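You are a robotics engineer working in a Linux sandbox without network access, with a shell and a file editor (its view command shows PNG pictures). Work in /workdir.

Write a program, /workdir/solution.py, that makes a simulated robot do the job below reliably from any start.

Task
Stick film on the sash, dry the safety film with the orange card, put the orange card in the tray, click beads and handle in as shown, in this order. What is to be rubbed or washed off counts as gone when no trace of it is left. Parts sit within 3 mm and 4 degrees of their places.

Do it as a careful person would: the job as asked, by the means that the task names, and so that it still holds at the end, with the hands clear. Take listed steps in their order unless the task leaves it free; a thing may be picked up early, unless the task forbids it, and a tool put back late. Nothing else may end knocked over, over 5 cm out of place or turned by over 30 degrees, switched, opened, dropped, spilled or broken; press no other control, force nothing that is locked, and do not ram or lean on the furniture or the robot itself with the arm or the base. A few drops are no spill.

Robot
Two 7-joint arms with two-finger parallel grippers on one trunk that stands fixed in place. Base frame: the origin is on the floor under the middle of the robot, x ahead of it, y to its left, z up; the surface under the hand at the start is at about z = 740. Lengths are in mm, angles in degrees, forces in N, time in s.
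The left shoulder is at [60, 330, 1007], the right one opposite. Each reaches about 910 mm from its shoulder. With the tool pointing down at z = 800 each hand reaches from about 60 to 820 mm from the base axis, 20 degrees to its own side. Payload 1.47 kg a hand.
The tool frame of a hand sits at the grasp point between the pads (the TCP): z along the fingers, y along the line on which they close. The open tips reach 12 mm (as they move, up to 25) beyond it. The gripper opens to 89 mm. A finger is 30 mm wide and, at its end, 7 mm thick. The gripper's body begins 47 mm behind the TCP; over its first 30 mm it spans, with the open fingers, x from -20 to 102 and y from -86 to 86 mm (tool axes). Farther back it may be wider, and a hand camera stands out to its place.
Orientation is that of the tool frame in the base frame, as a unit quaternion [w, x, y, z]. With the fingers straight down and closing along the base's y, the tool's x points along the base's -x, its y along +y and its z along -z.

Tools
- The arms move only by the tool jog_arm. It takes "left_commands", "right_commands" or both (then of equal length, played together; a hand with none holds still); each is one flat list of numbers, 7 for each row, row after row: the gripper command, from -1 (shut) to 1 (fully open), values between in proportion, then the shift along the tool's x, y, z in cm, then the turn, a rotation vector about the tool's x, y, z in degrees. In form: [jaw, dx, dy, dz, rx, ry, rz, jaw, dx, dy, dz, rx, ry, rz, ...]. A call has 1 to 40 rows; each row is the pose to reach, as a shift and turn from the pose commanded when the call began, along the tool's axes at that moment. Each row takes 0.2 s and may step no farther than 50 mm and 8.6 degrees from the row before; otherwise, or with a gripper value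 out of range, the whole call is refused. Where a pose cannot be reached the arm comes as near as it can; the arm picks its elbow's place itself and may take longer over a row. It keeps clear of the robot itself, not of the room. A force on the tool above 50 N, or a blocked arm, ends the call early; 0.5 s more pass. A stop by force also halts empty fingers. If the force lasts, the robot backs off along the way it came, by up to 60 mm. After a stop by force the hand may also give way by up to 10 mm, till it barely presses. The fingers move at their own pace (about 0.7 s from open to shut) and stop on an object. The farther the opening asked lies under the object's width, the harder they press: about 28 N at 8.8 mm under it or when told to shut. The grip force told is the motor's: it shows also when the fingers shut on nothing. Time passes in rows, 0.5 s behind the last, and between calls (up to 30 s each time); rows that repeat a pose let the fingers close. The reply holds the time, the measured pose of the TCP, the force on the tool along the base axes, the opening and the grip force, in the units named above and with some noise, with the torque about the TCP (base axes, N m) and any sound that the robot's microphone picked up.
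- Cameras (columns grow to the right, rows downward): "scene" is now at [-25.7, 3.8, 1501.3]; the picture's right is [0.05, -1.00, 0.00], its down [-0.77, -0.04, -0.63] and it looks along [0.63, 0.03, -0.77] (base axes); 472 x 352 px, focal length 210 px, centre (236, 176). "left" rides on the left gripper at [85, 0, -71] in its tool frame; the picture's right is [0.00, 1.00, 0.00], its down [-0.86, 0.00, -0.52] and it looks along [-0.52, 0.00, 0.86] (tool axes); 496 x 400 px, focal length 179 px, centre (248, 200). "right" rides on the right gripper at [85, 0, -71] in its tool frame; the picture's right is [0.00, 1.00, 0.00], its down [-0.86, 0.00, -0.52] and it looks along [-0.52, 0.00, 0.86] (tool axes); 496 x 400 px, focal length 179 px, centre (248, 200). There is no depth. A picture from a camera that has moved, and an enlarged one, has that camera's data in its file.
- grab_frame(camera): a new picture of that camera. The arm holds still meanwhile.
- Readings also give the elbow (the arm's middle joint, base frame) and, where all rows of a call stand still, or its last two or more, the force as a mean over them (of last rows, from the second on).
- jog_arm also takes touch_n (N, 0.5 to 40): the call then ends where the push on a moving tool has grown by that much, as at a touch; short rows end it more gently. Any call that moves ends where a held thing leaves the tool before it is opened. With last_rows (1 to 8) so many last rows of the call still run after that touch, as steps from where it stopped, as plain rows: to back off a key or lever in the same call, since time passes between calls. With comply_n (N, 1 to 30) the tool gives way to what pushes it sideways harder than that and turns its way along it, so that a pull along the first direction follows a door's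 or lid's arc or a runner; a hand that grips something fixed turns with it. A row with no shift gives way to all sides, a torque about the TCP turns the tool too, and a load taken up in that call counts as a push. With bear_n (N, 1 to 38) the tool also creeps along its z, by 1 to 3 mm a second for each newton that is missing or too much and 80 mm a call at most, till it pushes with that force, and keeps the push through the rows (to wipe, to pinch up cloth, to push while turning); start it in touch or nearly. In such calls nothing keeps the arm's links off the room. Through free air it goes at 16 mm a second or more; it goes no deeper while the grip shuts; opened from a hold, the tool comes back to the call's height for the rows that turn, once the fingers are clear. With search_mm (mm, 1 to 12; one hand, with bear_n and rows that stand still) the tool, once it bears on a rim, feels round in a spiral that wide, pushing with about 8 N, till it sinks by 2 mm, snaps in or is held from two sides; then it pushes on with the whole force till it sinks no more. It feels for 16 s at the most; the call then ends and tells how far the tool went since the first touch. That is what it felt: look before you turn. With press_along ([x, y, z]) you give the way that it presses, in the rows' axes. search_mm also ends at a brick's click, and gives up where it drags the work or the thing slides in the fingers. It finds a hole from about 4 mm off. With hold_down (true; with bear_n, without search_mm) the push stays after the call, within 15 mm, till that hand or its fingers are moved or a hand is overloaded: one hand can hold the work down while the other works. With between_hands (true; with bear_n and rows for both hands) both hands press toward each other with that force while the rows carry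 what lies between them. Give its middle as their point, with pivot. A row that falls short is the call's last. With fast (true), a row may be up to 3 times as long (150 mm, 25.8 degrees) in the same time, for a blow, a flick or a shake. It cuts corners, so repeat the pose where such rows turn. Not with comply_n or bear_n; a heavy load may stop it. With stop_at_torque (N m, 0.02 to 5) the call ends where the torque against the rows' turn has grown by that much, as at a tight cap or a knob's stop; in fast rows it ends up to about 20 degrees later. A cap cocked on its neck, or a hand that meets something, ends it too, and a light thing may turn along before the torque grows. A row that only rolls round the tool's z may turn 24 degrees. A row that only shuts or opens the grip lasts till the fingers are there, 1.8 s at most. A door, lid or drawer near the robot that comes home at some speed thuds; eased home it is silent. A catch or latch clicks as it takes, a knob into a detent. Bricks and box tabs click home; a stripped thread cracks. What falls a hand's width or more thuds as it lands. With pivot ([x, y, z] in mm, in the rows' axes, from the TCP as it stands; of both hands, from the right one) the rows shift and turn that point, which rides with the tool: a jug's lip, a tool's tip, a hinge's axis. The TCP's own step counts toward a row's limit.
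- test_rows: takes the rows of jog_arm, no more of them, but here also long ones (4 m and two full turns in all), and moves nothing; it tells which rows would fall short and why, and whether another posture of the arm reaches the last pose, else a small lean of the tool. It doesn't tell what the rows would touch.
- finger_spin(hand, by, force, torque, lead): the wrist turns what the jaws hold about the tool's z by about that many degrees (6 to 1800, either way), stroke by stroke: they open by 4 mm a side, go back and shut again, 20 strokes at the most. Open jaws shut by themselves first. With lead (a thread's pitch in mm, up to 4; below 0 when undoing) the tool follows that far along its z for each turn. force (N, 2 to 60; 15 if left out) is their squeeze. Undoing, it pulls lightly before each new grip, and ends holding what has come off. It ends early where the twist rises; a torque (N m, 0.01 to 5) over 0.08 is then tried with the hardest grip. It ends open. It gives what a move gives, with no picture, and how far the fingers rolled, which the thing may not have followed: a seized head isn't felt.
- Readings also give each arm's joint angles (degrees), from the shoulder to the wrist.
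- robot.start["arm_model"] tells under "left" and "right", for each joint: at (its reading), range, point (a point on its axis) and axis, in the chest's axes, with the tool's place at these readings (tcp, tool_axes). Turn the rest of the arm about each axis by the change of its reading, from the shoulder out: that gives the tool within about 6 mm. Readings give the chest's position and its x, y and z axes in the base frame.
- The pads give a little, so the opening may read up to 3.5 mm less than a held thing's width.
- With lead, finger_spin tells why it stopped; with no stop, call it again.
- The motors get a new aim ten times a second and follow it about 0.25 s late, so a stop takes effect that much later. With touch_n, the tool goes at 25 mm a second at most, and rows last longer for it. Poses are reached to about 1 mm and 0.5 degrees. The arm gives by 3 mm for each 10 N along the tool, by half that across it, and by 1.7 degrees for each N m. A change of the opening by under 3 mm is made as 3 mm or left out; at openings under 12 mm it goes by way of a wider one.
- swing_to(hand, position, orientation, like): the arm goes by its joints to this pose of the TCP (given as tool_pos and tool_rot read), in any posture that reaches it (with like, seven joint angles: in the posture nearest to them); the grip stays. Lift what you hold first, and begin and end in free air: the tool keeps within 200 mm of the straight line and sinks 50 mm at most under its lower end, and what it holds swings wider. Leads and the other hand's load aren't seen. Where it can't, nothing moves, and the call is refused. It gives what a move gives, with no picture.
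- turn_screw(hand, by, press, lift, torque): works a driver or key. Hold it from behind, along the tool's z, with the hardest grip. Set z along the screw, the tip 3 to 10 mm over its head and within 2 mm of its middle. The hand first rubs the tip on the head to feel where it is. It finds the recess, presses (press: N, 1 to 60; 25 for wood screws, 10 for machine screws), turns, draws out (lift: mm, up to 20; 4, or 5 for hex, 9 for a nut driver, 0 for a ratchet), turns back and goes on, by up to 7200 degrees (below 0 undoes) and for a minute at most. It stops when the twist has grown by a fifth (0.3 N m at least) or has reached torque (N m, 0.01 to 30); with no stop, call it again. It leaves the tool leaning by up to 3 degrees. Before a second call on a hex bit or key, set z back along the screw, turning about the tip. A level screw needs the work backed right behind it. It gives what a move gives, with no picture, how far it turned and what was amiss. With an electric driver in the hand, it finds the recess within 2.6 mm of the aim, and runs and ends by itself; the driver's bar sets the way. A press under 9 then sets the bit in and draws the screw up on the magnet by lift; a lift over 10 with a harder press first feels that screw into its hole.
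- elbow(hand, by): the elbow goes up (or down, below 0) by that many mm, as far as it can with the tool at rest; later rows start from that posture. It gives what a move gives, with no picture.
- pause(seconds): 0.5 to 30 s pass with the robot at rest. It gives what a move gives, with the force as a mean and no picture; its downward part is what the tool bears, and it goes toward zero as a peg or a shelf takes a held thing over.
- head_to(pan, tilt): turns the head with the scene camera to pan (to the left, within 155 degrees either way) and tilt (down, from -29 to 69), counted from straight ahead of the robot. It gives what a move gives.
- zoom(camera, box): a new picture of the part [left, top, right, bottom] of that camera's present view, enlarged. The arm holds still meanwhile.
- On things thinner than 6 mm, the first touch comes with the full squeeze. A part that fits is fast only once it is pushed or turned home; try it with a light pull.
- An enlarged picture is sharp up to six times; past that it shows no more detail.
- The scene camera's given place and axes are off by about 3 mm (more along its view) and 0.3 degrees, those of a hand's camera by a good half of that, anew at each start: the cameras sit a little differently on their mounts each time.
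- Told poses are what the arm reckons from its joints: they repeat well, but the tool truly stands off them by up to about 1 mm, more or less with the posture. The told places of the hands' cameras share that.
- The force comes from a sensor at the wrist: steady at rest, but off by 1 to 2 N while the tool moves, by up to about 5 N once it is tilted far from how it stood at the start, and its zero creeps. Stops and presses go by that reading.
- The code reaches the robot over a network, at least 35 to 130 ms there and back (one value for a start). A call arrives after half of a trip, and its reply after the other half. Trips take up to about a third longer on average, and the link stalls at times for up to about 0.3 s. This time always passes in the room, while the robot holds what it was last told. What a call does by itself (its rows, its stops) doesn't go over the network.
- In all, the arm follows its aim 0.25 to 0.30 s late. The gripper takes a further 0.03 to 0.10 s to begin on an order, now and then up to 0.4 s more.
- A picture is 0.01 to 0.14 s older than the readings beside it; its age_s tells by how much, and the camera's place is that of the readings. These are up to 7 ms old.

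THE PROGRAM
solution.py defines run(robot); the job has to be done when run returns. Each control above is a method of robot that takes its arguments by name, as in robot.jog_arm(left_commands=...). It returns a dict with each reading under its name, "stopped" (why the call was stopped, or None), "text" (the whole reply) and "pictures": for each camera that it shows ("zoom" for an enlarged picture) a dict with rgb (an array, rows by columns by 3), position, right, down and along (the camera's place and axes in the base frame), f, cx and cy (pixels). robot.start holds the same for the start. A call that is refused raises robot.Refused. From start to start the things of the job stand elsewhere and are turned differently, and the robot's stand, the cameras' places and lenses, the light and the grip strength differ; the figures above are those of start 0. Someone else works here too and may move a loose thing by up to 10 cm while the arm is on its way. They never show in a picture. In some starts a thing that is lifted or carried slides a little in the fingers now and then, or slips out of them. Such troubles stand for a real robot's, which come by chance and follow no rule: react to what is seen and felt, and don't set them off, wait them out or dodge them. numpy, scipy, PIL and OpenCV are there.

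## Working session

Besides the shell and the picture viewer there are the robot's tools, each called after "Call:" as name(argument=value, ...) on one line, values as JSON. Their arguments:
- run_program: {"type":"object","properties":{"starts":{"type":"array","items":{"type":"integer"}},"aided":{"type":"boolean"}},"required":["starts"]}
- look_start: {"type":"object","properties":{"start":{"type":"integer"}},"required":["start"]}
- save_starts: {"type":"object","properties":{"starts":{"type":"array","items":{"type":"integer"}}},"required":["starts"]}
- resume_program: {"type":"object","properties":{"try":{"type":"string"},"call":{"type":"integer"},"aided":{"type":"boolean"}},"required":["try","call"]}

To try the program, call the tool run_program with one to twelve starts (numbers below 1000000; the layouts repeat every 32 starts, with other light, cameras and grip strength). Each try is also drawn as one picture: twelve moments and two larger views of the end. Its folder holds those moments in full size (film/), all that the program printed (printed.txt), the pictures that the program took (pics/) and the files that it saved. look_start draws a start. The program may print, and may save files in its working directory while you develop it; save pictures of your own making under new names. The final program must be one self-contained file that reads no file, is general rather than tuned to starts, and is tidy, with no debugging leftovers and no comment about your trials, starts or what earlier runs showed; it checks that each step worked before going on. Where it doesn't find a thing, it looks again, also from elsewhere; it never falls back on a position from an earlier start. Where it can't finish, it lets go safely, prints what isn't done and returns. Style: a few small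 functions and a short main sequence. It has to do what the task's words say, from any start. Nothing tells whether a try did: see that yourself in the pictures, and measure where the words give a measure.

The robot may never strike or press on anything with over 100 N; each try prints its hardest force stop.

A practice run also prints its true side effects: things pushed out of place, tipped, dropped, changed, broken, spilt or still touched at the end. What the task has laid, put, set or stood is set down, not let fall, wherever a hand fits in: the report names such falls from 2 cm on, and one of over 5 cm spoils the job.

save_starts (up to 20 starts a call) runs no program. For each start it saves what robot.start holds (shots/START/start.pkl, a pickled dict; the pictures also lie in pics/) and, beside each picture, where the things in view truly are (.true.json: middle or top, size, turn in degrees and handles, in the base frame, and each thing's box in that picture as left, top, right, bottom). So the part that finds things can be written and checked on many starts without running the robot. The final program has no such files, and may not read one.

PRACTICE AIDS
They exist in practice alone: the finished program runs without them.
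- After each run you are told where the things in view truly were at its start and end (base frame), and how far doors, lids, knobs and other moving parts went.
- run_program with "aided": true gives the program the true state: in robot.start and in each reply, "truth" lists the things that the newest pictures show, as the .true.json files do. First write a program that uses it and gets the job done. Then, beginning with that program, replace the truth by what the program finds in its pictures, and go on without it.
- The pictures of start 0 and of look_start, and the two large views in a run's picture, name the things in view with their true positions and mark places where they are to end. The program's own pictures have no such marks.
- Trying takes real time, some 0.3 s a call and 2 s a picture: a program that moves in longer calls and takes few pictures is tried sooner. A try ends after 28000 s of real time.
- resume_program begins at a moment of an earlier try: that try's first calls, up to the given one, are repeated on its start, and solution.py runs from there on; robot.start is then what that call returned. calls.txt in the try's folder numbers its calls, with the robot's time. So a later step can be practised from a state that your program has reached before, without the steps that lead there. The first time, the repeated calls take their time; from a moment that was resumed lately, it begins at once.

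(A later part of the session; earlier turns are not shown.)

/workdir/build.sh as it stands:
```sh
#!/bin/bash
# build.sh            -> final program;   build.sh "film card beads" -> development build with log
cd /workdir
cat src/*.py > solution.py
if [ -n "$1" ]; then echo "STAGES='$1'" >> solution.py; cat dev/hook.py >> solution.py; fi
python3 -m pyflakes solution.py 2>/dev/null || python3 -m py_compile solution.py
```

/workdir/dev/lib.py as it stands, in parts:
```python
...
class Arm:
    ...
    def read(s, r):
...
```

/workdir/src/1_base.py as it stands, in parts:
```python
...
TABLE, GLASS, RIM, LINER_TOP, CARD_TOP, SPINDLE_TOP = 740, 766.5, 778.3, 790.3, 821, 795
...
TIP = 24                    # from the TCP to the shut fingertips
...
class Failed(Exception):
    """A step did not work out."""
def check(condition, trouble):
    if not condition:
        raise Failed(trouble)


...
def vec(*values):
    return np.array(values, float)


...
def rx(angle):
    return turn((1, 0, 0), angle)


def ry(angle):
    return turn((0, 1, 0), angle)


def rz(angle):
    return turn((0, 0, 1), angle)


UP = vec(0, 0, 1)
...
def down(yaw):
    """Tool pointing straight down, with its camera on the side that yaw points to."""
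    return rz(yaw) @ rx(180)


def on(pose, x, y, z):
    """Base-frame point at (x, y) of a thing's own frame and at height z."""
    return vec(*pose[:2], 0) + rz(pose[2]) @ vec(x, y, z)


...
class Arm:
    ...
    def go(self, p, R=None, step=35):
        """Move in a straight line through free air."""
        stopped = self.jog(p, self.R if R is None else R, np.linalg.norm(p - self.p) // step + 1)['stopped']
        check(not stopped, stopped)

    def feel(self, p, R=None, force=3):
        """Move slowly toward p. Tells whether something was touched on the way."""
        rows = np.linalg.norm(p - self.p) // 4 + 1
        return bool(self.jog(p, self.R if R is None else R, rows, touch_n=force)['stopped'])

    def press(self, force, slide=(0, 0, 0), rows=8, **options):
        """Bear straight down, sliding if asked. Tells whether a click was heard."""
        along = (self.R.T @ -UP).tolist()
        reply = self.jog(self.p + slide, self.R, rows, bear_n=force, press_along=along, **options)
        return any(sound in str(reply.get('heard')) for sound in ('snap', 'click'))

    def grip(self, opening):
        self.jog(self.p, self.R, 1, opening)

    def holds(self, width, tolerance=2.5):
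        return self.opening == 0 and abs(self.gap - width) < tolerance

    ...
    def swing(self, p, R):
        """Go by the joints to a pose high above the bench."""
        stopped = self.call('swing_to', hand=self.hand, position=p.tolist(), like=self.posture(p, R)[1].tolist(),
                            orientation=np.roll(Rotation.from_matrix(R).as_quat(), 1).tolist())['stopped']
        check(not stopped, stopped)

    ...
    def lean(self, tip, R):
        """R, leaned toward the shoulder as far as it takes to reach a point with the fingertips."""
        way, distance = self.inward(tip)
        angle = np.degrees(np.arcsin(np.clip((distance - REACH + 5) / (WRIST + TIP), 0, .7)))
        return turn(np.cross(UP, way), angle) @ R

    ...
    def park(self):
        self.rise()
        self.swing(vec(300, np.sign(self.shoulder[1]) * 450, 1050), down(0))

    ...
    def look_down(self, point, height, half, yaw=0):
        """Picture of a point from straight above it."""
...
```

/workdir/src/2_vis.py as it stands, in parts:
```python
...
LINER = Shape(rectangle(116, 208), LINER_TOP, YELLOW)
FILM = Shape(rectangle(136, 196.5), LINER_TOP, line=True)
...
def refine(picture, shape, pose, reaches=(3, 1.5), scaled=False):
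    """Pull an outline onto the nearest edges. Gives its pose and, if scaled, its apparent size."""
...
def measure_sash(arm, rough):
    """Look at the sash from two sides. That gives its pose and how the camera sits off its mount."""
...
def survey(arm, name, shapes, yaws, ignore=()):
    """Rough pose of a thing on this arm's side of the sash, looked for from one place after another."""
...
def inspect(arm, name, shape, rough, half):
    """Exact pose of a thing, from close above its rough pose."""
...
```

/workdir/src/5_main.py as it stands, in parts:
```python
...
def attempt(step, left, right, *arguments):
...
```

```bash
cd /workdir && cat src/2_vis.py src/3_film.py
```

```text
# ---------------------------------------------------------------- finding things by their outlines

WHITE, BLUE, ORANGE, YELLOW, WOOD = (0, .3, .7), (-1, 0, 1), (3, -2, 0), (0, 1.5, -1), (1, 0, -1)


class Shape:
    """An outline at height z: sides of (x, y, outward normal) samples. In `colour`, a mix of the
    log colour channels, it is brighter inside than outside, or a bright line if `line` is set."""

    def __init__(self, sides, z, colour=WHITE, line=False):
        self.sides, self.z, self.colour, self.line = sides, z, colour, line


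def edge(a, b):
    a, b = vec(*a), vec(*b)
    length = np.linalg.norm(b - a)
    t = np.linspace(.12, .88, max(4, int(length / 4)))[:, None]
    return np.c_[a + t * (b - a), np.tile(vec(b[1] - a[1], a[0] - b[0]) / length, (len(t), 1))]


def arc(radius, first, last):
    t = np.radians(np.linspace(first, last, 8))
    return np.c_[radius * np.cos(t), radius * np.sin(t), np.cos(t), np.sin(t)]


def rectangle(dx, dy):
    corners = vec((1, -1), (1, 1), (-1, 1), (-1, -1)) * (dx / 2, dy / 2)
    return [edge(corners[k - 1], corners[k]) for k in range(4)]


FRAME = Shape(rectangle(210, 270), RIM)
LINER = Shape(rectangle(116, 208), LINER_TOP, YELLOW)
FILM = Shape(rectangle(136, 196.5), LINER_TOP, line=True)
HOLDER = Shape(rectangle(59, 135), TABLE + 9, WOOD)
CARD = Shape(rectangle(9, 100), CARD_TOP - 2, ORANGE)
TRAY = Shape(rectangle(140, 124), TABLE + 21, BLUE)
HANDLE = Shape([arc(10.5, -140, -20), arc(10.5, 20, 140), edge((-12, 4.4), (-80, 6.9)),
                edge((-80, -6.9), (-12, -4.4))], TABLE + 14.4)
BEADS = {length: [Shape(rectangle(length, 17.5), TABLE + 10), Shape(rectangle(length, BEAD_WIDTH), TABLE + 19)]
         for length in (LONG, SHORT)}       # lying on its side, standing upright


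def sample(picture, colour, points):
    """Log brightness in a colour at base-frame points; NaN where they are out of the picture."""
    image = np.log(picture['rgb'].astype(np.float32) + 12) @ np.float32(colour)
    pixels = (project(picture, points) - .5).astype(np.float32)
    return cv2.remap(image, pixels[..., 0], pixels[..., 1], cv2.INTER_LINEAR, borderValue=np.nan)


def grid(centre, half, z, step):
    x, y = np.meshgrid(*[np.arange(c - h, c + h, step) for c, h in zip(centre, half)], indexing='ij')
    return np.stack([x, y, np.full(x.shape, z)], -1)


def match(picture, shape, centre, half, yaws, step, allowed):
    """Best score (0 to 1) and pose of one shape in an area. Every side has to show for a high score."""
    pad = int(max(np.hypot(*side[:, :2].T).max() for side in shape.sides) / step) + 2
    points = grid(centre, np.add(half, pad * step), shape.z, step / 2)
    slope = np.nan_to_num(np.gradient(cv2.GaussianBlur(sample(picture, shape.colour, points), (7, 7), 1.5)[::2, ::2], step))
    gx, gy = slope / (np.hypot(*slope) + .015)
    points = points[::2, ::2][pad:-pad, pad:-pad]
    (n, m), mask, best = points.shape[:2], allowed(points), (-1, None)
    for yaw in yaws:
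        R, sides = rz(yaw)[:2, :2].T, []
        for side in shape.sides:
            side = side[::len(side) // 9 + 1]
            places = zip(np.rint(side[:, :2] @ R / step).astype(int) + pad, np.float32(side[:, 2:] @ R))
            sides.append(-sum(a * gx[i:i + n, j:j + m] + b * gy[i:i + n, j:j + m]
                              for (i, j), (a, b) in places) / len(side))
        score = (np.mean(sides, 0) + np.min(sides, 0)) / 2 * mask
        peak = np.unravel_index(np.argmax(score), score.shape)
        if score[peak] > best[0]:
            best = score[peak], vec(*points[peak][:2], yaw)
    return best


def search(picture, shapes, centre, half, yaws, step=2, allowed=lambda points: 1):
    """Pose and shape of the best match in an area, or (None, None) if nothing there fits."""
    (score, pose), shape = max(((match(picture, shape, centre, half, yaws, step, allowed), shape)
                                for shape in shapes), key=lambda found: found[0][0])
    return (pose, shape) if score > .62 else (None, None)


def refine(picture, shape, pose, reaches=(3, 1.5), scaled=False):
    """Pull an outline onto the nearest edges. Gives its pose and, if scaled, its apparent size."""
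    model, scale = np.vstack(shape.sides), 1
    share = np.concatenate([np.full(len(side), len(side) ** -.25) for side in shape.sides])
    for reach in reaches:
        R = rz(pose[2])[:, :2].T
        spokes, normals = scale * model[:, :2] @ R, model[:, 2:] @ R
        t = np.arange(-reach - 2, reach + 2.05, .1)
        profiles = sample(picture, shape.colour, (on(pose, 0, 0, shape.z) + spokes)[:, None] + normals[:, None] * t[:, None])
        edges = -np.nan_to_num(gaussian_filter1d(profiles, 6, order=1 + shape.line))[:, 20:-20]
        offsets, clear = t[20:-20][edges.argmax(1)], edges.max(1) > (.0003 if shape.line else .003)
        A = np.c_[normals[:, :2], np.radians(np.cross(spokes, normals)[:, 2]), scaled * (spokes * normals).sum(1)]
        misses = np.zeros(len(A))
        for _ in range(6):
            weights = share * clear / np.hypot(1, 4 * misses / reach)
            change = np.linalg.lstsq(A * weights[:, None], offsets * weights, rcond=1e-6)[0]
            misses = offsets - A @ change
        pose, scale = pose + change[:3], scale * (1 + change[3])
    return pose, scale


def find_sash(arm):
    """Rough pose of the sash, from the head camera."""
    for pan, tilt in ((0, 50), (-20, 45), (20, 55)):
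        arm.call('head_to', pan=pan, tilt=tilt)
        picture = arm.call('grab_frame', camera='scene')['pictures']['scene']
        pose, _ = search(picture, [FRAME], (600, -50), (200, 300), range(-21, 22, 3), step=3)
        if pose is not None:
            return pose
    raise Failed('the sash is not to be seen')


def measure_sash(arm, rough):
    """Look at the sash from two sides. That gives its pose and how the camera sits off its mount."""
    equations, values, yaws = [], [], []
    for yaw, height in ((0, 240), (-90 * np.sign(arm.shoulder[1]), 290)):
        picture = arm.look_down(on(rough, 0, 0, RIM), height, (125, 155), yaw)
        pose, _ = search(picture, [FRAME], rough, (30, 30), rough[2] + np.arange(-4, 5), step=3)
        check(pose is not None, 'the sash is not where the head camera saw it')
        pose, scale = refine(picture, FRAME, pose, (6, 3, 1.5), scaled=True)
        equations.append(np.c_[np.eye(3, 2), -arm.R])
        values += [*pose[:2], height * (1 - 1 / scale)]
        yaws.append(pose[2])
    solution = np.linalg.lstsq(np.vstack(equations), values, rcond=None)[0]
    arm.sash, arm.camera_shift = vec(*solution[:2], np.mean(yaws)), arm.camera_shift + solution[2:]


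def survey(arm, name, shapes, yaws, ignore=()):
    """Rough pose of a thing on this arm's side of the sash, looked for from one place after another."""
    def allowed(points):
        x, y, _ = np.moveaxis((points - on(arm.sash, 0, 0, 0)) @ rz(arm.sash[2]), -1, 0)
        free = ((np.abs(x) > 125) | (np.abs(y) > 155)) & (np.abs(y) < 600) & (x > -240)
        for pose in ignore:
            free &= np.linalg.norm(points[..., :2] - pose[:2], axis=-1) > 25
        return free

    for x, y in ((-40, 300), (110, 270), (-130, 130), (-100, 440), (100, 440), (100, 80)):
        spot = on(arm.sash, x, y * np.sign(arm.shoulder[1]), TABLE + 10)
        picture = arm.look_down(spot, 410, (230, 280))
        pose, shape = search(picture, shapes, spot, (230, 280), yaws, allowed=allowed)
        if pose is not None:
            return pose, shape
    raise Failed(f'the {name} is not to be seen')


def inspect(arm, name, shape, rough, half):
    """Exact pose of a thing, from close above its rough pose."""
    picture = arm.look_down(on(rough, 0, 0, shape.z), 230, half)
    pose, _ = search(picture, [shape], rough, (30, 30), rough[2] + np.arange(-6, 7))
    check(pose is not None, f'the {name} is no longer where it was seen')
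    return refine(picture, shape, pose)[0], picture


# ---------------------------------------------------------------- film

def film_grip(pose, z, pitch=40, offset=(0, 0, 0)):
    """Tool pose that holds the near left corner of a film which would lie flat at a pose and height."""
    tip = on(pose, -39.6, 69, z + 14.1) + rz(pose[2]) @ offset
    R = rz(pose[2]) @ ry(pitch - 90) @ down(90)
    return tip - TIP * R[:, 2], R


def find_film(arm):
    rough, _ = survey(arm, 'film', [LINER], range(-30, 31, 2))
    liner, picture = inspect(arm, 'film', LINER, rough, (105, 130))
    return refine(picture, FILM, vec(*on(liner, -16, 0, 0)[:2], liner[2]), (1.5, 1))[0]


def peel_film(arm):
    """Pinch the overhanging corner of the film and peel it off its liner."""
    film = find_film(arm)
    p, R = film_grip(film, LINER_TOP, offset=(-2, 0, -20))
    arm.grip(36)
    arm.swing(p - 50 * R[:, 2] + 80 * UP, R)
    arm.go(p - 35 * R[:, 2], R)
    arm.go(p, R, step=10)
    arm.go(*film_grip(film, LINER_TOP), step=5)
    arm.go(*film_grip(film, LINER_TOP))
    arm.grip(0)
    check(arm.holds(1, .85), 'the film is not between the fingers')
    for lift in (5, 10, 15, 25):
        arm.go(*film_grip(film, LINER_TOP, offset=(0, -lift ** 2 / 130, lift)), step=2.5)
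    arm.go(*film_grip(film, LINER_TOP, offset=(0, -50, 110)), step=8)
    arm.go(*film_grip(film, LINER_TOP, 15, (5, -82, 186)), step=15)
    check(arm.holds(1, .85), 'the film slipped out of the fingers')


def lay_film(arm):
    """Roll the hanging film out on the glass from right to left, then press the held corner down."""
    place = vec(*on(arm.sash, -.5, -1.5, 0)[:2], arm.sash[2])
    arm.go(*film_grip(place, GLASS, 15, (10, -110, 200)), step=15)
    for angle, pitch in ((65, 15), (50, 15), (35, 20), (20, 28), (8, 36)):
        sin, cos = np.sin(np.radians(angle)), np.cos(np.radians(angle))
        arm.go(*film_grip(place, GLASS, pitch, (10 * sin, -170 * (1 - cos) - 12 * sin, 170 * sin)), step=8)
    for height in (12, 7):
        arm.go(*film_grip(place, GLASS + height), step=3)
    arm.grip(12)
    arm.go(arm.p - 50 * arm.R[:, 2], step=5)
    arm.rise()
    corner = on(arm.sash, -50, 72, GLASS + TIP)
    arm.grip(0)
    arm.swing(corner + 110 * UP, down(arm.sash[2] + 90))
    arm.go(corner + 45 * UP)
    arm.feel(corner - 4 * UP, force=4)
    arm.rise()


def stick_film(arm):
    peel_film(arm)
    lay_film(arm)
    arm.look_down(on(arm.sash, 0, 0, GLASS), 230, (85, 115))


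# ---------------------------------------------------------------- card

def take_card(arm):
    rough, _ = survey(arm, 'card holder', [HOLDER], range(-30, 31, 2))
    card, _ = inspect(arm, 'card', CARD, rough, (50, 85))
    p, R = on(card, 0, 0, CARD_TOP - 3), rz(card[2]) @ ry(5) @ down(90)
    arm.grip(30)
    arm.swing(p - 110 * R[:, 2], R)
    arm.go(p - 35 * R[:, 2], R)
    check(not arm.feel(p, R), 'the fingers met something on their way to the card')
    arm.grip(0)
    check(arm.holds(7), 'the card is not between the fingers')
    arm.go(p - 110 * R[:, 2], R, step=15)


def wipe(arm):
    """Draw the card's edge over the whole film in overlapping strokes."""
    start = on(arm.sash, 15, -90, GLASS)
    lean = next((angle for angle in range(25, 45) if arm.inward(
        start + (WRIST + CARD_EDGE) * rx(-angle) @ UP)[1] < REACH), 45)
    R = rz(arm.sash[2]) @ rx(-lean) @ down(0)
    arm.swing(start + 100 * UP - CARD_EDGE * R[:, 2] + (0, 60, 0), R)
    for x in (15, -15):
        p = on(arm.sash, x, -90, GLASS) - CARD_EDGE * R[:, 2]
        arm.go(p + 25 * UP, R)
        check(arm.feel(p - 15 * UP, R) and arm.holds(7), 'the card did not meet the film')
        arm.press(6, rz(arm.sash[2]) @ vec(0, 170, 0), rows=22)
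        arm.go(arm.p + 30 * UP)
    arm.rise(960)


def dry_film(arm):
    take_card(arm)
    wipe(arm)
    arm.look_down(on(arm.sash, 0, 0, GLASS), 260, (85, 115))


def stow_card(arm):
    """Stand the card's edge in the tray and let its top down on the lower finger."""
    def slanted(pitch):
        return rz(tray[2]) @ rx(pitch - 90) @ down(0)

    tray, _ = survey(arm, 'tray', [TRAY], range(-90, 90, 3))
    tray, _ = inspect(arm, 'tray', TRAY, tray, (110, 110))
    R = slanted(42)
    p = on(tray, 0, -45, TABLE + 4) - CARD_EDGE * R[:, 2]
    arm.swing(p + 120 * UP, R)
    arm.go(p + 45 * UP, R)
    arm.picture(on(tray, 0, 0, TRAY.z), (90, 90))
    check(arm.feel(p - 12 * UP, R, force=2), 'the card did not meet the tray')
    arm.grip(26)
    for pitch, y, height in ((50, 5, 17), (60, 18, 10), (65, 28, 7), (65, 36, 7)):
        R = slanted(pitch)
        arm.go(on(tray, 0, y, TABLE + 4 + height) + R @ vec(0, 13, -22), R, step=4)
    arm.look_down(on(tray, 0, 0, TRAY.z), 230, (110, 110))
```

```bash
cd /workdir && cat src/4_beads.py src/5_main.py dev/hook.py dev/expbase.py
```

```text
# ---------------------------------------------------------------- picking parts off the table

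def grasp_pose(arm, part, depth):
    """Tool pose over a part's origin, with the lowest corner of the fingertips `depth` above the table."""
    options = []
    for yaw in (part[2], part[2] + 180):
        R = arm.lean(on(part, 0, 0, TABLE), down(yaw))
        tip = on(part, 0, 0, TABLE + depth + 15 * abs(R[2, 0]) + 17 * abs(R[2, 1]))
        p = tip + R[:, 2] * (tip[2] - TABLE - depth - 4) / R[2, 2] * (1, 1, 0) - TIP * R[:, 2]
        x, y, _ = (p + R @ CAMERA - on(arm.sash, 0, 0, 0)) @ rz(arm.sash[2])
        cramped = (x > 190 and y > -320) or y < -600
        options.append((arm.posture(p, R)[0] + 300 * cramped, p, R))
    return min(options, key=lambda option: option[0])[1:]


def hover(arm, name, shapes, part, depth):
    """Bring the open hand over a part, looking again until the part is seen right below it."""
    arm.grip(60)
    p, R = grasp_pose(arm, part, depth(shapes[0]))
    arm.swing(p - 130 * R[:, 2], R)
    for _ in range(4):
        arm.go(p - 65 * R[:, 2], R)
        half = np.abs(np.vstack(shapes[0].sides)[:, :2] @ rz(part[2])[:2, :2].T).max(0) + 25
        picture = arm.picture(on(part, 0, 0, shapes[0].z), half)
        seen, shape = search(picture, shapes, part, (20, 20), part[2] + np.arange(-8, 9), step=1.5)
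        check(seen is not None, f'the {name} is no longer where it was seen')
        seen = refine(picture, shape, seen)[0]
        moved, part = np.abs(seen - part).max(), seen
        p, turned = grasp_pose(arm, part, depth(shape))
        R = turned if turned[:, 0] @ R[:, 0] > 0 else turned @ rz(180)
        if moved < 6:
            break
    return part, shape, p, R


def drag_clear(arm, top, unloaded):
    """One finger has landed on something: slide the part away from it under the shut fingertips."""
    arm.press(10, rows=4)
    force, torque = arm.reading('contact_force'), 1000 * (arm.reading('torque') - unloaded)
    across = arm.R[:, 1] * (1, 1, 0)
    side = np.sign((torque - np.cross(TIP * arm.R[:, 2], force)) @ np.cross(across, UP))
    arm.go(arm.p - 30 * arm.R[:, 2])
    arm.grip(0)
    p = top - TIP * arm.R[:, 2]
    arm.go(p + 15 * UP)
    if arm.feel(p - 3 * UP):
        arm.press(3, -22 * side * across)


def pick(arm, name, shapes, yaws, depth, widths):
    """Find a part and lift it. Gives the pose it lay in, its shape and the tool pose that gripped it."""
    part, shape = survey(arm, name, shapes, yaws)
    part, shape, p, R = hover(arm, name, sorted(shapes, key=lambda other: other is not shape), part, depth)
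    width = widths[shapes.index(shape)]
    arm.grip(width + 9)
    arm.go(p - 25 * R[:, 2], R)
    unloaded = arm.reading('torque')
    if arm.feel(p, R) and arm.p[2] > p[2] + 2.5:
        drag_clear(arm, on(part, -25 * (shape is HANDLE), 0, shape.z), unloaded)
        raise Failed(f'there was no room for a finger beside the {name}')
    arm.grip(0)
    check(arm.holds(width), f'the {name} is not between the fingers')
    p, R = arm.p, arm.R
    arm.rise()
    return part, shape, p, R


def set_down(arm, p, R):
    """Lower what the hand holds onto the table under p, and let go."""
    arm.rise()
    arm.swing(vec(*p[:2], 900), R)
    arm.go(vec(*p[:2], TABLE + 70), R)
    arm.feel(vec(*p[:2], TABLE + 20), R)
    arm.grip(arm.gap + 12)
    arm.rise()


# ---------------------------------------------------------------- beads

def bead_slots(sash):
    """Length, pose and the side toward the glass of each bead, in the order of fitting."""
    return [(length, vec(*on(sash, x, y, 0)[:2], sash[2] + yaw), inner) for length, x, y, yaw, inner in (
        (LONG, 64.5, 0, -90, -1), (LONG, -64.5, 0, -90, 1), (SHORT, 0, 94.5, 0, -1), (SHORT, 0, -94.5, 0, 1))]


def bead_hold(arm, slot):
    """How to hold a bead by its top so that a slot is in reach: the tool's pose from the bead's
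    middle, and which end of the bead is toward the shoulder."""
    centre, along = on(slot, 0, 0, GLASS), rz(slot[2])[:, 0]
    near = np.sign(arm.inward(centre)[0] @ along)
    lean = next((angle for angle in range(20) if arm.inward(
        centre + near * along * (WRIST + 40) * np.sin(np.radians(angle)))[1] < REACH + 5), 20)
    R = ry(near * lean) @ down(0)
    depth = min(6, 7.5 - 15 * abs(R[2, 0]))
    return (BEAD_HEIGHT / 2 - depth) * UP - TIP * R[:, 2], R, near


def top_brightness(arm, middle, axes):
    """Log brightness of the top of the bead in the left hand: the gasket is much darker than the rest."""
    picture = arm.picture(middle + 35 * axes[:, 0], (40, 40))
    return np.nanmedian(sample(picture, WHITE, middle + grid((35, 0), (12, 3), BEAD_HEIGHT / 2, 1) @ axes.T))


def turn_bead(left, right, length, lying, picked, hold):
    """The left hand takes the bead by its end and rolls it gasket down; the right takes it by its top."""
    middle, axes = vec(470, -130, 930), rz(-90)
    right.swing(middle + axes @ picked[0], axes @ picked[1])
    right.go(middle + axes @ picked[0], axes @ picked[1])
    p, R = middle - (length / 2 - 25 + TIP) * axes[:, 0], axes @ ry(90)
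    left.grip(50)
    left.swing(p - 90 * R[:, 2] + 30 * UP, R)
    left.go(p - 40 * R[:, 2], R)
    check(not left.feel(p, R), 'the left hand met the end of the bead')
    left.grip(0)
    check(left.holds(right.gap, 3), 'the left hand missed the bead')
    right.grip(50)
    right.go(right.p + 35 * UP)
    top = middle + axes @ hold[0], axes @ hold[1]
    right.go(top[0] + 35 * UP, top[1])
    if lying:
        brightness = {}
        for roll in (90, -90):
            left.go(p, R)
            left.go(p, R @ rz(roll))
            brightness[roll] = top_brightness(right, middle, axes)
        check(abs(brightness[90] - brightness[-90]) > .3, 'the gasket of the bead cannot be made out')
        if brightness[90] > brightness[-90]:
            left.go(p, R)
            left.go(p, R @ rz(90))
    right.grip(36)
    right.go(*top, step=15)
    right.go(*top)
    right.grip(0)
    check(right.holds(BEAD_WIDTH), 'the right hand missed the bead')
    left.grip(44)
    left.go(p - 70 * R[:, 2])
    left.park()


def seat_bead(arm, length, slot, inner, hold):
    """Dip one end of the bead into the recess, feel for the end wall, level it, slide it to its
    side wall and push. Tells whether it clicked."""
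    offset, R, near = hold
    axes, wall = rz(slot[2]), RIM if length == LONG else GLASS + BEAD_HEIGHT
    tilt = turn(axes[:, 1], near * np.degrees(np.arctan(18 / (length - 18))))
    low_corner = on(slot, near * (length / 2 - 18), 6 * inner, wall - 9.5)
    p = low_corner + tilt @ axes @ (offset - vec(near * length / 2, 0, -BEAD_HEIGHT / 2))
    arm.swing(p + 90 * UP + 30 * arm.inward(p)[0], tilt @ axes @ R)
    arm.go(p + 20 * UP, tilt @ axes @ R)
    if arm.feel(p, tilt @ axes @ R):
        check(arm.p[2] < p[2] + 6, 'the bead landed on the frame')
        arm.go(arm.p + 1.5 * UP)
    check(arm.feel(arm.p + 36 * near * axes[:, 0]) and arm.holds(BEAD_WIDTH), 'the bead did not meet the end wall')
    pivot = on(slot, near * length / 2, 0, wall)
    arm.go(pivot + tilt.T @ (arm.p - pivot) - .3 * near * axes[:, 0], axes @ R, step=3)
    sideways = (on(slot, 0, -.5 * inner, 0) - arm.p) @ axes[:, 1]
    arm.feel(arm.p + sideways * axes[:, 1], axes @ R)
    arm.feel(arm.p - 14 * UP, axes @ R)
    return arm.press(26) or arm.press(30)


def press_home(arm, top, R):
    """Let go of a part and push on its top with the shut fingertips. Tells whether it clicked."""
    arm.grip(arm.gap + 8)
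    arm.go(arm.p + 20 * UP)
    arm.grip(0)
    arm.go(top + 8 * UP - TIP * R[:, 2], R)
    arm.feel(top - 4 * UP - TIP * R[:, 2], R)
    return arm.press(28) or arm.press(36)


def fit_bead(left, right, length, slot, inner):
    lying = BEADS[length][0]
    part, shape, p, R = pick(right, 'bead', BEADS[length], range(0, 180, 2),
                             lambda shape: 2 if shape is lying else 10, (BEAD_HEIGHT, BEAD_WIDTH))
    axes = rz(part[2] if rz(part[2])[:, 0] @ R[:, 0] > 0 else part[2] + 180)
    offset = axes.T @ (p - on(part, 0, 0, TABLE + (BEAD_WIDTH if shape is lying else BEAD_HEIGHT) / 2))
    hold = bead_hold(right, slot)
    turn_bead(left, right, length, shape is lying, (offset, axes.T @ R), hold)
    clicked = seat_bead(right, length, slot, inner, hold)
    clicked = clicked or press_home(right, on(slot, 0, 0, GLASS + BEAD_HEIGHT), right.R)
    right.grip(20)
    right.rise()
    check(clicked, 'the bead did not click in')


# ---------------------------------------------------------------- handle

def fit_handle(arm):
    """Grip the handle by its hub and push it onto the spindle, with the lever to the left."""
    for _ in range(2):
        handle, _, p, R = pick(arm, 'handle', [HANDLE], range(0, 360, 4), lambda shape: 4, (21,))
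        if R[2, 2] < -np.cos(np.radians(5)):
            break
        set_down(arm, on(arm.sash, -30, -330, 0), R)
    spin = rz(arm.sash[2] - 90 - handle[2])
    p = on(arm.sash, *SPINDLE, SPINDLE_TOP) + spin @ (p - on(handle, 0, 0, TABLE))
    arm.swing(p + 90 * UP, spin @ R)
    arm.go(p + 8 * UP, spin @ R)
    arm.go(p + 8 * UP, spin @ R)
    check(arm.feel(p - 16 * UP, spin @ R) and arm.holds(21), 'the handle did not meet the spindle')
    clicked = arm.press(20, search_mm=5) if arm.p[2] > p[2] - 4 else arm.press(20)
    clicked = clicked or press_home(arm, on(arm.sash, *SPINDLE, SPINDLE_TOP + 9), arm.R)
    arm.grip(27)
    arm.rise()
    check(clicked, 'the handle did not click on')


# ---------------------------------------------------------------- the job

def free_hands(left, right):
    """After a failed step: lay down what the right hand still holds, and take both hands out of the way."""
    if right.opening == 0 and right.gap > 3:
        set_down(right, on(right.sash, -30, -330, 0), down(-90))
    for arm in (right, left):
        arm.grip(max(arm.opening, arm.gap + 8))
        arm.park()


def attempt(step, left, right, *arguments):
    for _ in range(3):
        try:
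            return step(*arguments)
        except Failed as trouble:
            print('FAILED', left.readings['time_s'], trouble)
            if left.opening == 0 and left.gap > 3:
                raise
            free_hands(left, right)
    raise Failed('gave up')


def run(robot):
    readings = dict(robot.start)
    left, right = Arm(robot, 'left', readings), Arm(robot, 'right', readings)
    right.park()
    left.park()
    rough = find_sash(left)
    if 'film' in STAGES:
        measure_sash(left, rough)
        attempt(stick_film, left, right, left)
    if 'card' in STAGES:
        attempt(dry_film, left, right, left)
        stow_card(left)
    left.park()
    if 'beads' in STAGES:
        measure_sash(right, rough)
        for slot in bead_slots(right.sash):
            attempt(fit_bead, left, right, left, right, *slot)
        attempt(fit_handle, left, right, right)
        right.park()

import sys, time
LOG = open('log.txt', 'w')
def log(*a): print(*a, file=LOG, flush=True)
_call = Arm.call
LAST = set()
def call(self, tool, **kw):
    who = [f.name for f in __import__('traceback').extract_stack()[-6:-1] if f.name not in ('run', 'call', 'jog', 'attempt', '<module>', '_run_code', '_run_module_as_main', 'top_brightness_')]
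    call.n += 1
    r = _call(self, tool, **kw)
    o = {k[0]: v for k, v in kw.items() if k in ('touch_n', 'bear_n', 'search_mm')}
    stop = (r['stopped'] or '')
    stop = 'TOUCH' if 'as much as was asked' in stop else stop[:200]
    log(call.n, 't%.0f' % self.readings['time_s'], self.hand[0], '/'.join(who), o or '', self.p.round(1), 'F', self.reading('contact_force').round().astype(int), 'gap', self.gap, 'q', self.reading('joint angles').round().astype(int), r.get('heard') or '', stop)
    for t in r.get('truth', []):
        if t['name'] in ('safety film', 'orange card', 'long bead', 'short bead', 'sash handle', 'tray'):
            key = (t['name'], tuple(t.get('centre', t.get('top'))), t['yaw'], t.get('tilt'), tuple(t.get('foot_top_z', ())))
            if key not in LAST:
                LAST.add(key); log('      T', *key, 'rel', (self.R.T @ (vec(*key[1]) - self.p)).round())
    return r
call.n = 0
Arm.call = call
_match = match
def match(picture, shape, *a):
    r = _match(picture, shape, *a); log('      match %.2f' % r[0], r[1].round(1), shape.z); return r
_refine = refine
def refine(*a, **k):
    r = _refine(*a, **k); log('      refine', r[0].round(2), round(r[1], 4)); return r
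np.set_printoptions(suppress=True, linewidth=200)
_run = run
def run(robot):
    try: _run(robot)
    except Failed as e: print('GAVE UP', e)
_tb = top_brightness
def top_brightness(*a):
    r = _tb(*a); log('      brightness %.2f' % r); return r

def arms(robot):
    if 'left' not in robot.start.get('pictures', {}):
        robot.start['pictures'] = {h: robot.grab_frame(camera=h)['pictures'][h] for h in ('left', 'right')}
    readings = dict(robot.start)
    return Arm(robot, 'left', readings), Arm(robot, 'right', readings)
def truth(arm, name):
    return [t for t in arm.readings.get('truth', []) if t['name'] == name]
def begin(robot):
    left, right = arms(robot)
    right.park(); left.park()
    measure_sash(left, find_sash(left))
    return left, right

def which(robot):
    D={0: [311.3, 237.7, 1152.5, 444.7, -127.9, 1042.4], 1: [390.1, 249.0, 1094.8, 377.4, -105.0, 1097.9], 2: [427.1, 460.2, 1135.4, 462.5, -19.1, 1065.1], 3: [345.0, 185.3, 1128.8, 373.2, -119.3, 1149.2], 4: [389.7, 334.1, 1053.7, 378.8, -100.7, 1093.2], 5: [404.3, 225.5, 1092.9, 378.7, -100.0, 1090.9], 6: [389.6, 250.7, 1103.4, 390.2, -28.5, 1097.2], 7: [349.1, 179.3, 1137.1, 440.5, -139.7, 1061.0], 8: [339.9, 195.3, 1112.6, 380.8, -92.3, 1082.4], 9: [417.5, 277.8, 1076.5, 386.6, -60.5, 1081.5], 10: [429.4, 172.2, 1059.7, 365.2, -142.2, 1078.6], 11: [319.9, 225.7, 1152.6, 383.6, -80.0, 1111.9], 12: [399.2, 355.3, 1075.4, 388.3, -48.7, 1096.5], 13: [365.0, 142.2, 1118.4, 354.1, -601.8, 1110.8], 14: [402.7, 229.0, 1044.5, 379.0, -97.9, 1090.0], 15: [372.6, 120.8, 1115.4, 408.0, -217.2, 1079.4]}
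    return min(D,key=lambda s:np.abs(vec(*D[s])-(robot.start['left_tool_pos']+robot.start['right_tool_pos'])).sum())
```

View /workdir/start0/pics/000_scene.png

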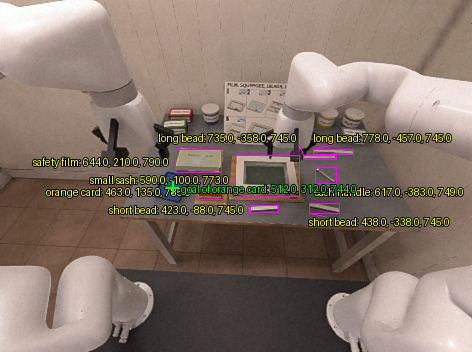

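```bash
cd /workdir && ls runs | tail -30 && ls runs/036_start0* 2>/dev/null | head; ls tmp | tail -40; cat solution.py | tail -90 | head -55
```

```text
025_start15
025_start9
026_start0
027_start0
027_start13
027_start9
028_start0
028_start13
028_start9
029_start0
029_start13
029_start9
030_start0
030_start9
031_start0
031_start13
031_start2
031_start9
032_start0
033_start9
034_start9
035_start0
035_start1
035_start2
035_start3
035_start4
035_start5
035_start6
035_start7
036_start7
G.pkl
a.png
a.py
b.png
c.py
gt.py
k.py
lay.py
m.png
t_cal.py
t_hov.py
t_vis.py

def fit_handle(arm):
    """Grip the handle by its hub and push it onto the spindle, with the lever to the left."""
    for _ in range(2):
        handle, _, p, R = pick(arm, 'handle', [HANDLE], range(0, 360, 4), lambda shape: 4, (21,))
        if R[2, 2] < -np.cos(np.radians(5)):
            break
        set_down(arm, on(arm.sash, -30, -330, 0), R)
    spin = rz(arm.sash[2] - 90 - handle[2])
    p = on(arm.sash, *SPINDLE, SPINDLE_TOP) + spin @ (p - on(handle, 0, 0, TABLE))
    arm.swing(p + 90 * UP, spin @ R)
    arm.go(p + 8 * UP, spin @ R)
    arm.go(p + 8 * UP, spin @ R)
    check(arm.feel(p - 16 * UP, spin @ R) and arm.holds(21), 'the handle did not meet the spindle')
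    clicked = arm.press(20, search_mm=5) if arm.p[2] > p[2] - 4 else arm.press(20)
    clicked = clicked or press_home(arm, on(arm.sash, *SPINDLE, SPINDLE_TOP + 9), arm.R)
    arm.grip(27)
    arm.rise()
    check(clicked, 'the handle did not click on')



def arms(robot):
    if 'left' not in robot.start.get('pictures', {}):
        robot.start['pictures'] = {h: robot.grab_frame(camera=h)['pictures'][h] for h in ('left', 'right')}
    readings = dict(robot.start)
    return Arm(robot, 'left', readings), Arm(robot, 'right', readings)
def truth(arm, name):
    return [t for t in arm.readings.get('truth', []) if t['name'] == name]
def begin(robot):
    left, right = arms(robot)
    right.park(); left.park()
    measure_sash(left, find_sash(left))
    return left, right

def which(robot):
    D={0: [311.3, 237.7, 1152.5, 444.7, -127.9, 1042.4], 1: [390.1, 249.0, 1094.8, 377.4, -105.0, 1097.9], 2: [427.1, 460.2, 1135.4, 462.5, -19.1, 1065.1], 3: [345.0, 185.3, 1128.8, 373.2, -119.3, 1149.2], 4: [389.7, 334.1, 1053.7, 378.8, -100.7, 1093.2], 5: [404.3, 225.5, 1092.9, 378.7, -100.0, 1090.9], 6: [389.6, 250.7, 1103.4, 390.2, -28.5, 1097.2], 7: [349.1, 179.3, 1137.1, 440.5, -139.7, 1061.0], 8: [339.9, 195.3, 1112.6, 380.8, -92.3, 1082.4], 9: [417.5, 277.8, 1076.5, 386.6, -60.5, 1081.5], 10: [429.4, 172.2, 1059.7, 365.2, -142.2, 1078.6], 11: [319.9, 225.7, 1152.6, 383.6, -80.0, 1111.9], 12: [399.2, 355.3, 1075.4, 388.3, -48.7, 1096.5], 13: [365.0, 142.2, 1118.4, 354.1, -601.8, 1110.8], 14: [402.7, 229.0, 1044.5, 379.0, -97.9, 1090.0], 15: [372.6, 120.8, 1115.4, 408.0, -217.2, 1079.4]}
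    return min(D,key=lambda s:np.abs(vec(*D[s])-(robot.start['left_tool_pos']+robot.start['right_tool_pos'])).sum())
def run(robot):
    arm, right = arms(robot)
    sash = vec(540, -100, 0); arm.sash = right.sash = sash
    arm.opening = 12
    spot = on(sash, 30, 55, GLASS)
    right.grip(0)
    R = right.lean(spot, down(0))
    right.swing(spot + 130*UP - TIP*R[:,2], R)
    right.go(spot + 25*UP - TIP*R[:,2], R)
    right.feel(spot - 3*UP - TIP*R[:,2], R)
    right.press(10, rows=3, hold_down=True)
    for k in range(10):
        arm.go(arm.p - 3 * arm.R[:, 2])
        log('      F', arm.reading('contact_force'), right.reading('contact_force'), right.p)
    arm.go(arm.p - 30 * arm.R[:, 2])
    right.go(right.p+30*UP)
```

```bash
cd /workdir && cp -r src tmp/src_ctx3 && python3 - <<'E'
s=open('src/3_film.py').read()
a=s.index('def film_grip'); b=s.index('# ---------------------------------------------------------------- card')
new='''FILM_ROLL = ((69, 0, 40), (69, 12, 36), (69, 25, 30), (118, 35, 12), (167, 50, 0), (167, 65, 0), (167, 80, 0))


def film_grip(pose, z, lifted=0, roll=0, pitch=40):
    """Tool pose that holds the near left corner of a film, turned up by `pitch`. The film lies at
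    a pose and height, except that the `lifted` length next to the fingers is rolled up by `roll`."""
    axes = rz(pose[2]) @ rx(roll)
    R = axes @ ry(pitch - 90) @ down(90)
    return on(pose, -22.7, 69 - lifted, z) + lifted * axes[:, 1] - (22 + TIP) * R[:, 2], R


def find_film(arm):
    rough, _ = survey(arm, 'film', [LINER], range(-30, 31, 2))
    liner, picture = inspect(arm, 'film', LINER, rough, (105, 130))
    return refine(picture, FILM, vec(*on(liner, -16, 0, 0)[:2], liner[2]), (1.5, 1))[0]


def peel_film(arm):
    """Pinch the overhanging corner of the film and roll it up off its liner."""
    film = find_film(arm)
    p, R = film_grip(film, LINER_TOP)
    below = p + rz(film[2]) @ vec(-2, 0, -20)
    arm.grip(36)
    arm.swing(below - 50 * R[:, 2] + 80 * UP, R)
    arm.go(below - 35 * R[:, 2], R)
    arm.go(below, R, step=10)
    arm.go(p, R, step=5)
    arm.go(p, R)
    arm.grip(0)
    check(arm.holds(1, .85), 'the film is not between the fingers')
    for stage in FILM_ROLL[1:]:
        arm.go(*film_grip(film, LINER_TOP, *stage), step=4)
    arm.go(*film_grip(film, LINER_TOP + 20, *FILM_ROLL[-1]), step=8)
    check(arm.holds(1, .85), 'the film slipped out of the fingers')


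def lay_film(arm):
    """Stand the hanging film on the glass and roll it out from right to left."""
    inside = vec(*on(arm.sash, 0, 10, 0)[:2], arm.sash[2])
    arm.go(*film_grip(inside, LINER_TOP + 20, *FILM_ROLL[-1]), step=15)
    arm.go(*film_grip(inside, GLASS + 2, *FILM_ROLL[-1]), step=6)
    for stage in FILM_ROLL[-2:0:-1]:
        arm.go(*film_grip(arm.sash, GLASS + 2, *stage), step=6)
    arm.go(*film_grip(arm.sash, GLASS + 12), step=3)
    arm.feel(*film_grip(arm.sash, GLASS + 7), force=4)


def touch_film(arm, x, y):
    """Put the shut fingertips on a spot of the film. Gives their height over the glass."""
    spot = on(arm.sash, x, y, GLASS)
    R = arm.lean(spot, down(arm.sash[2]))
    p = spot + (15 * abs(R[2, 0]) + 7 * abs(R[2, 1])) * UP - TIP * R[:, 2]
    if arm.p[2] > 900:
        arm.swing(p + 110 * UP, R)
    arm.go(p + 35 * UP, R)
    check(arm.feel(p - 5 * UP, R), 'the fingers did not meet the glass')
    return arm.p[2] - p[2]


def release_film(left, right):
    """The right hand holds the film down while the left lets go of it."""
    right.grip(0)
    touch_film(right, 30, 55)
    right.press(10, rows=3, hold_down=True)
    left.grip(12)
    left.go(left.p - 50 * left.R[:, 2], step=5)
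    left.park()
    right.go(right.p + 35 * UP)


def settle_film(arm):
    """Press the corners down. One that rests on the frame is slid off it, toward the middle."""
    for _ in range(4):
        raised = 0
        for a, b in ((-1, 1), (1, 1), (1, -1), (-1, -1)):
            height = touch_film(arm, 45 * a, 73 * b)
            print('corner', a, b, height)
            if height > 2.5:
                raised += 1
                arm.press(4, rz(arm.sash[2]) @ vec(-3 * a, -3 * b, 0))
            arm.go(arm.p + 35 * UP)
        if not raised:
            return
    raise Failed('the film does not lie flat on the glass')


def stick_film(left, right):
    peel_film(left)
    lay_film(left)
    release_film(left, right)
    settle_film(right)
    right.look_down(on(right.sash, 0, 0, GLASS), 230, (85, 115))
    right.park()


'''
open('src/3_film.py','w').write(s[:a]+new+s[b:])
m=open('src/5_main.py').read()
m=m.replace("""    if 'film' in STAGES:
        measure_sash(left, rough)
        attempt(stick_film, left, right, left)
""","""    measure_sash(right, rough)
    right.park()
    if 'film' in STAGES:
        measure_sash(left, rough)
        stick_film(left, right)
""").replace("""        measure_sash(right, rough)
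        for slot""","""        for slot""")
open('src/5_main.py','w').write(m)
E
./build.sh film
```

```text
(no output)
```

Call:
run_program(starts=[0,7,13], aided=true)

```text
start 0: the program ran to its end; ended at 125 s after 76 calls; force stops 0; side effects: none; picture: runs/037_start0/film.png
truly, at the start (base frame, mm): safety film middle [644.0, 210.0, 790.0], turned -90.0 degrees; orange card middle [463.0, 135.0, 785.0], turned -90.0 degrees; tray top [512.0, 312.0, 744.0], turned -102.0 degrees; long bead middle [778.0, -457.0, 745.0], turned -91.0 degrees; short bead middle [423.0, -88.0, 745.0], turned -173.0 degrees; long bead middle [735.0, -358.0, 745.0], turned -88.0 degrees; short bead middle [438.0, -338.0, 745.0], turned 168.0 degrees; sash handle middle [617.0, -383.0, 749.0], turned 42.0 degrees; small sash middle [590.0, -100.0, 773.0], turned -90.0 degrees
truly, at the end (base frame, mm): safety film middle [591.0, -99.0, 767.0], turned -90.0 degrees; orange card middle [463.0, 135.0, 785.0], turned -90.0 degrees; tray top [512.0, 312.0, 744.0], turned -102.0 degrees; long bead middle [778.0, -457.0, 745.0], turned -91.0 degrees; short bead middle [423.0, -88.0, 745.0], turned -173.0 degrees; long bead middle [735.0, -358.0, 745.0], turned -88.0 degrees; short bead middle [438.0, -338.0, 745.0], turned 168.0 degrees; sash handle middle [617.0, -383.0, 749.0], turned 42.0 degrees; drip tray middle [512.0, 312.0, 751.0], turned -102.0 degrees
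corner -1 1 0.7999999999999545
corner 1 1 1.0
corner 1 -1 0.8999999999999773
corner -1 -1 1.1000000000000227

start 7: the program ran to its end; ended at 81 s after 49 calls; force stops 1, the hardest at 50 N; side effects: sash film is still touched; picture: runs/037_start7/film.png
truly, at the start (base frame, mm): safety film middle [594.0, 210.0, 790.0], turned -90.0 degrees; orange card middle [413.0, 135.0, 785.0], turned -90.0 degrees; tray top [410.0, 277.0, 744.0], turned -96.0 degrees; long bead middle [643.0, -398.0, 745.0], turned 114.0 degrees; short bead middle [472.0, -369.0, 745.0], turned 89.0 degrees; long bead middle [486.0, -530.0, 745.0], turned 65.0 degrees; short bead middle [588.0, -273.0, 745.0], turned -93.0 degrees; sash handle middle [787.0, -368.0, 749.0], turned 175.0 degrees; small sash middle [540.0, -100.0, 773.0], turned -90.0 degrees; drip tray middle [410.0, 277.0, 751.0], turned -96.0 degrees; sash leaflet middle [823.0, -89.0, 873.0], turned -91.0 degrees
truly, at the end (base frame, mm): safety film middle [511.0, -36.0, 902.0], turned -108.0 degrees; orange card middle [413.0, 135.0, 785.0], turned -90.0 degrees; tray top [410.0, 277.0, 744.0], turned -96.0 degrees; long bead middle [643.0, -398.0, 745.0], turned 114.0 degrees; short bead middle [472.0, -369.0, 745.0], turned 89.0 degrees; long bead middle [486.0, -530.0, 745.0], turned 65.0 degrees; short bead middle [588.0, -273.0, 745.0], turned -93.0 degrees; sash handle middle [787.0, -368.0, 749.0], turned 175.0 degrees; small sash middle [540.0, -100.0, 773.0], turned -90.0 degrees; sash leaflet middle [823.0, -89.0, 873.0], turned -91.0 degrees; drip tray middle [410.0, 277.0, 751.0], turned -96.0 degrees
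GAVE UP stopped in row 3 (right hand): the force on the tool passed its limit at 50 N (the readings are from after the stop); the commanded pose is now the measured one

start 13: the program ran to its end; ended at 135 s after 76 calls; force stops 0; side effects: none; picture: runs/037_start13/film.png
truly, at the start (base frame, mm): safety film middle [694.0, 160.0, 790.0], turned -90.0 degrees; orange card middle [513.0, 85.0, 785.0], turned -90.0 degrees; tray top [557.0, 251.0, 744.0], turned -72.0 degrees; long bead middle [723.0, -474.0, 750.0], turned -93.0 degrees; short bead middle [579.0, -467.0, 745.0], turned 177.0 degrees; long bead middle [821.0, -228.0, 745.0], turned 75.0 degrees; short bead middle [491.0, -496.0, 745.0], turned 106.0 degrees; sash handle middle [647.0, -413.0, 749.0], turned -119.0 degrees; drip tray middle [557.0, 251.0, 751.0], turned -72.0 degrees
truly, at the end (base frame, mm): safety film middle [640.0, -151.0, 767.0], turned -90.0 degrees; orange card middle [513.0, 85.0, 785.0], turned -90.0 degrees; tray top [557.0, 251.0, 744.0], turned -72.0 degrees; long bead middle [723.0, -474.0, 750.0], turned -93.0 degrees; short bead middle [579.0, -467.0, 745.0], turned 177.0 degrees; long bead middle [821.0, -228.0, 745.0], turned 75.0 degrees; short bead middle [491.0, -496.0, 745.0], turned 106.0 degrees; sash handle middle [647.0, -413.0, 749.0], turned -119.0 degrees; drip tray middle [557.0, 251.0, 751.0], turned -72.0 degrees
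corner -1 1 0.8999999999999773
corner 1 1 0.6000000000000227
corner 1 -1 0.7999999999999545
corner -1 -1 0.8999999999999773
```

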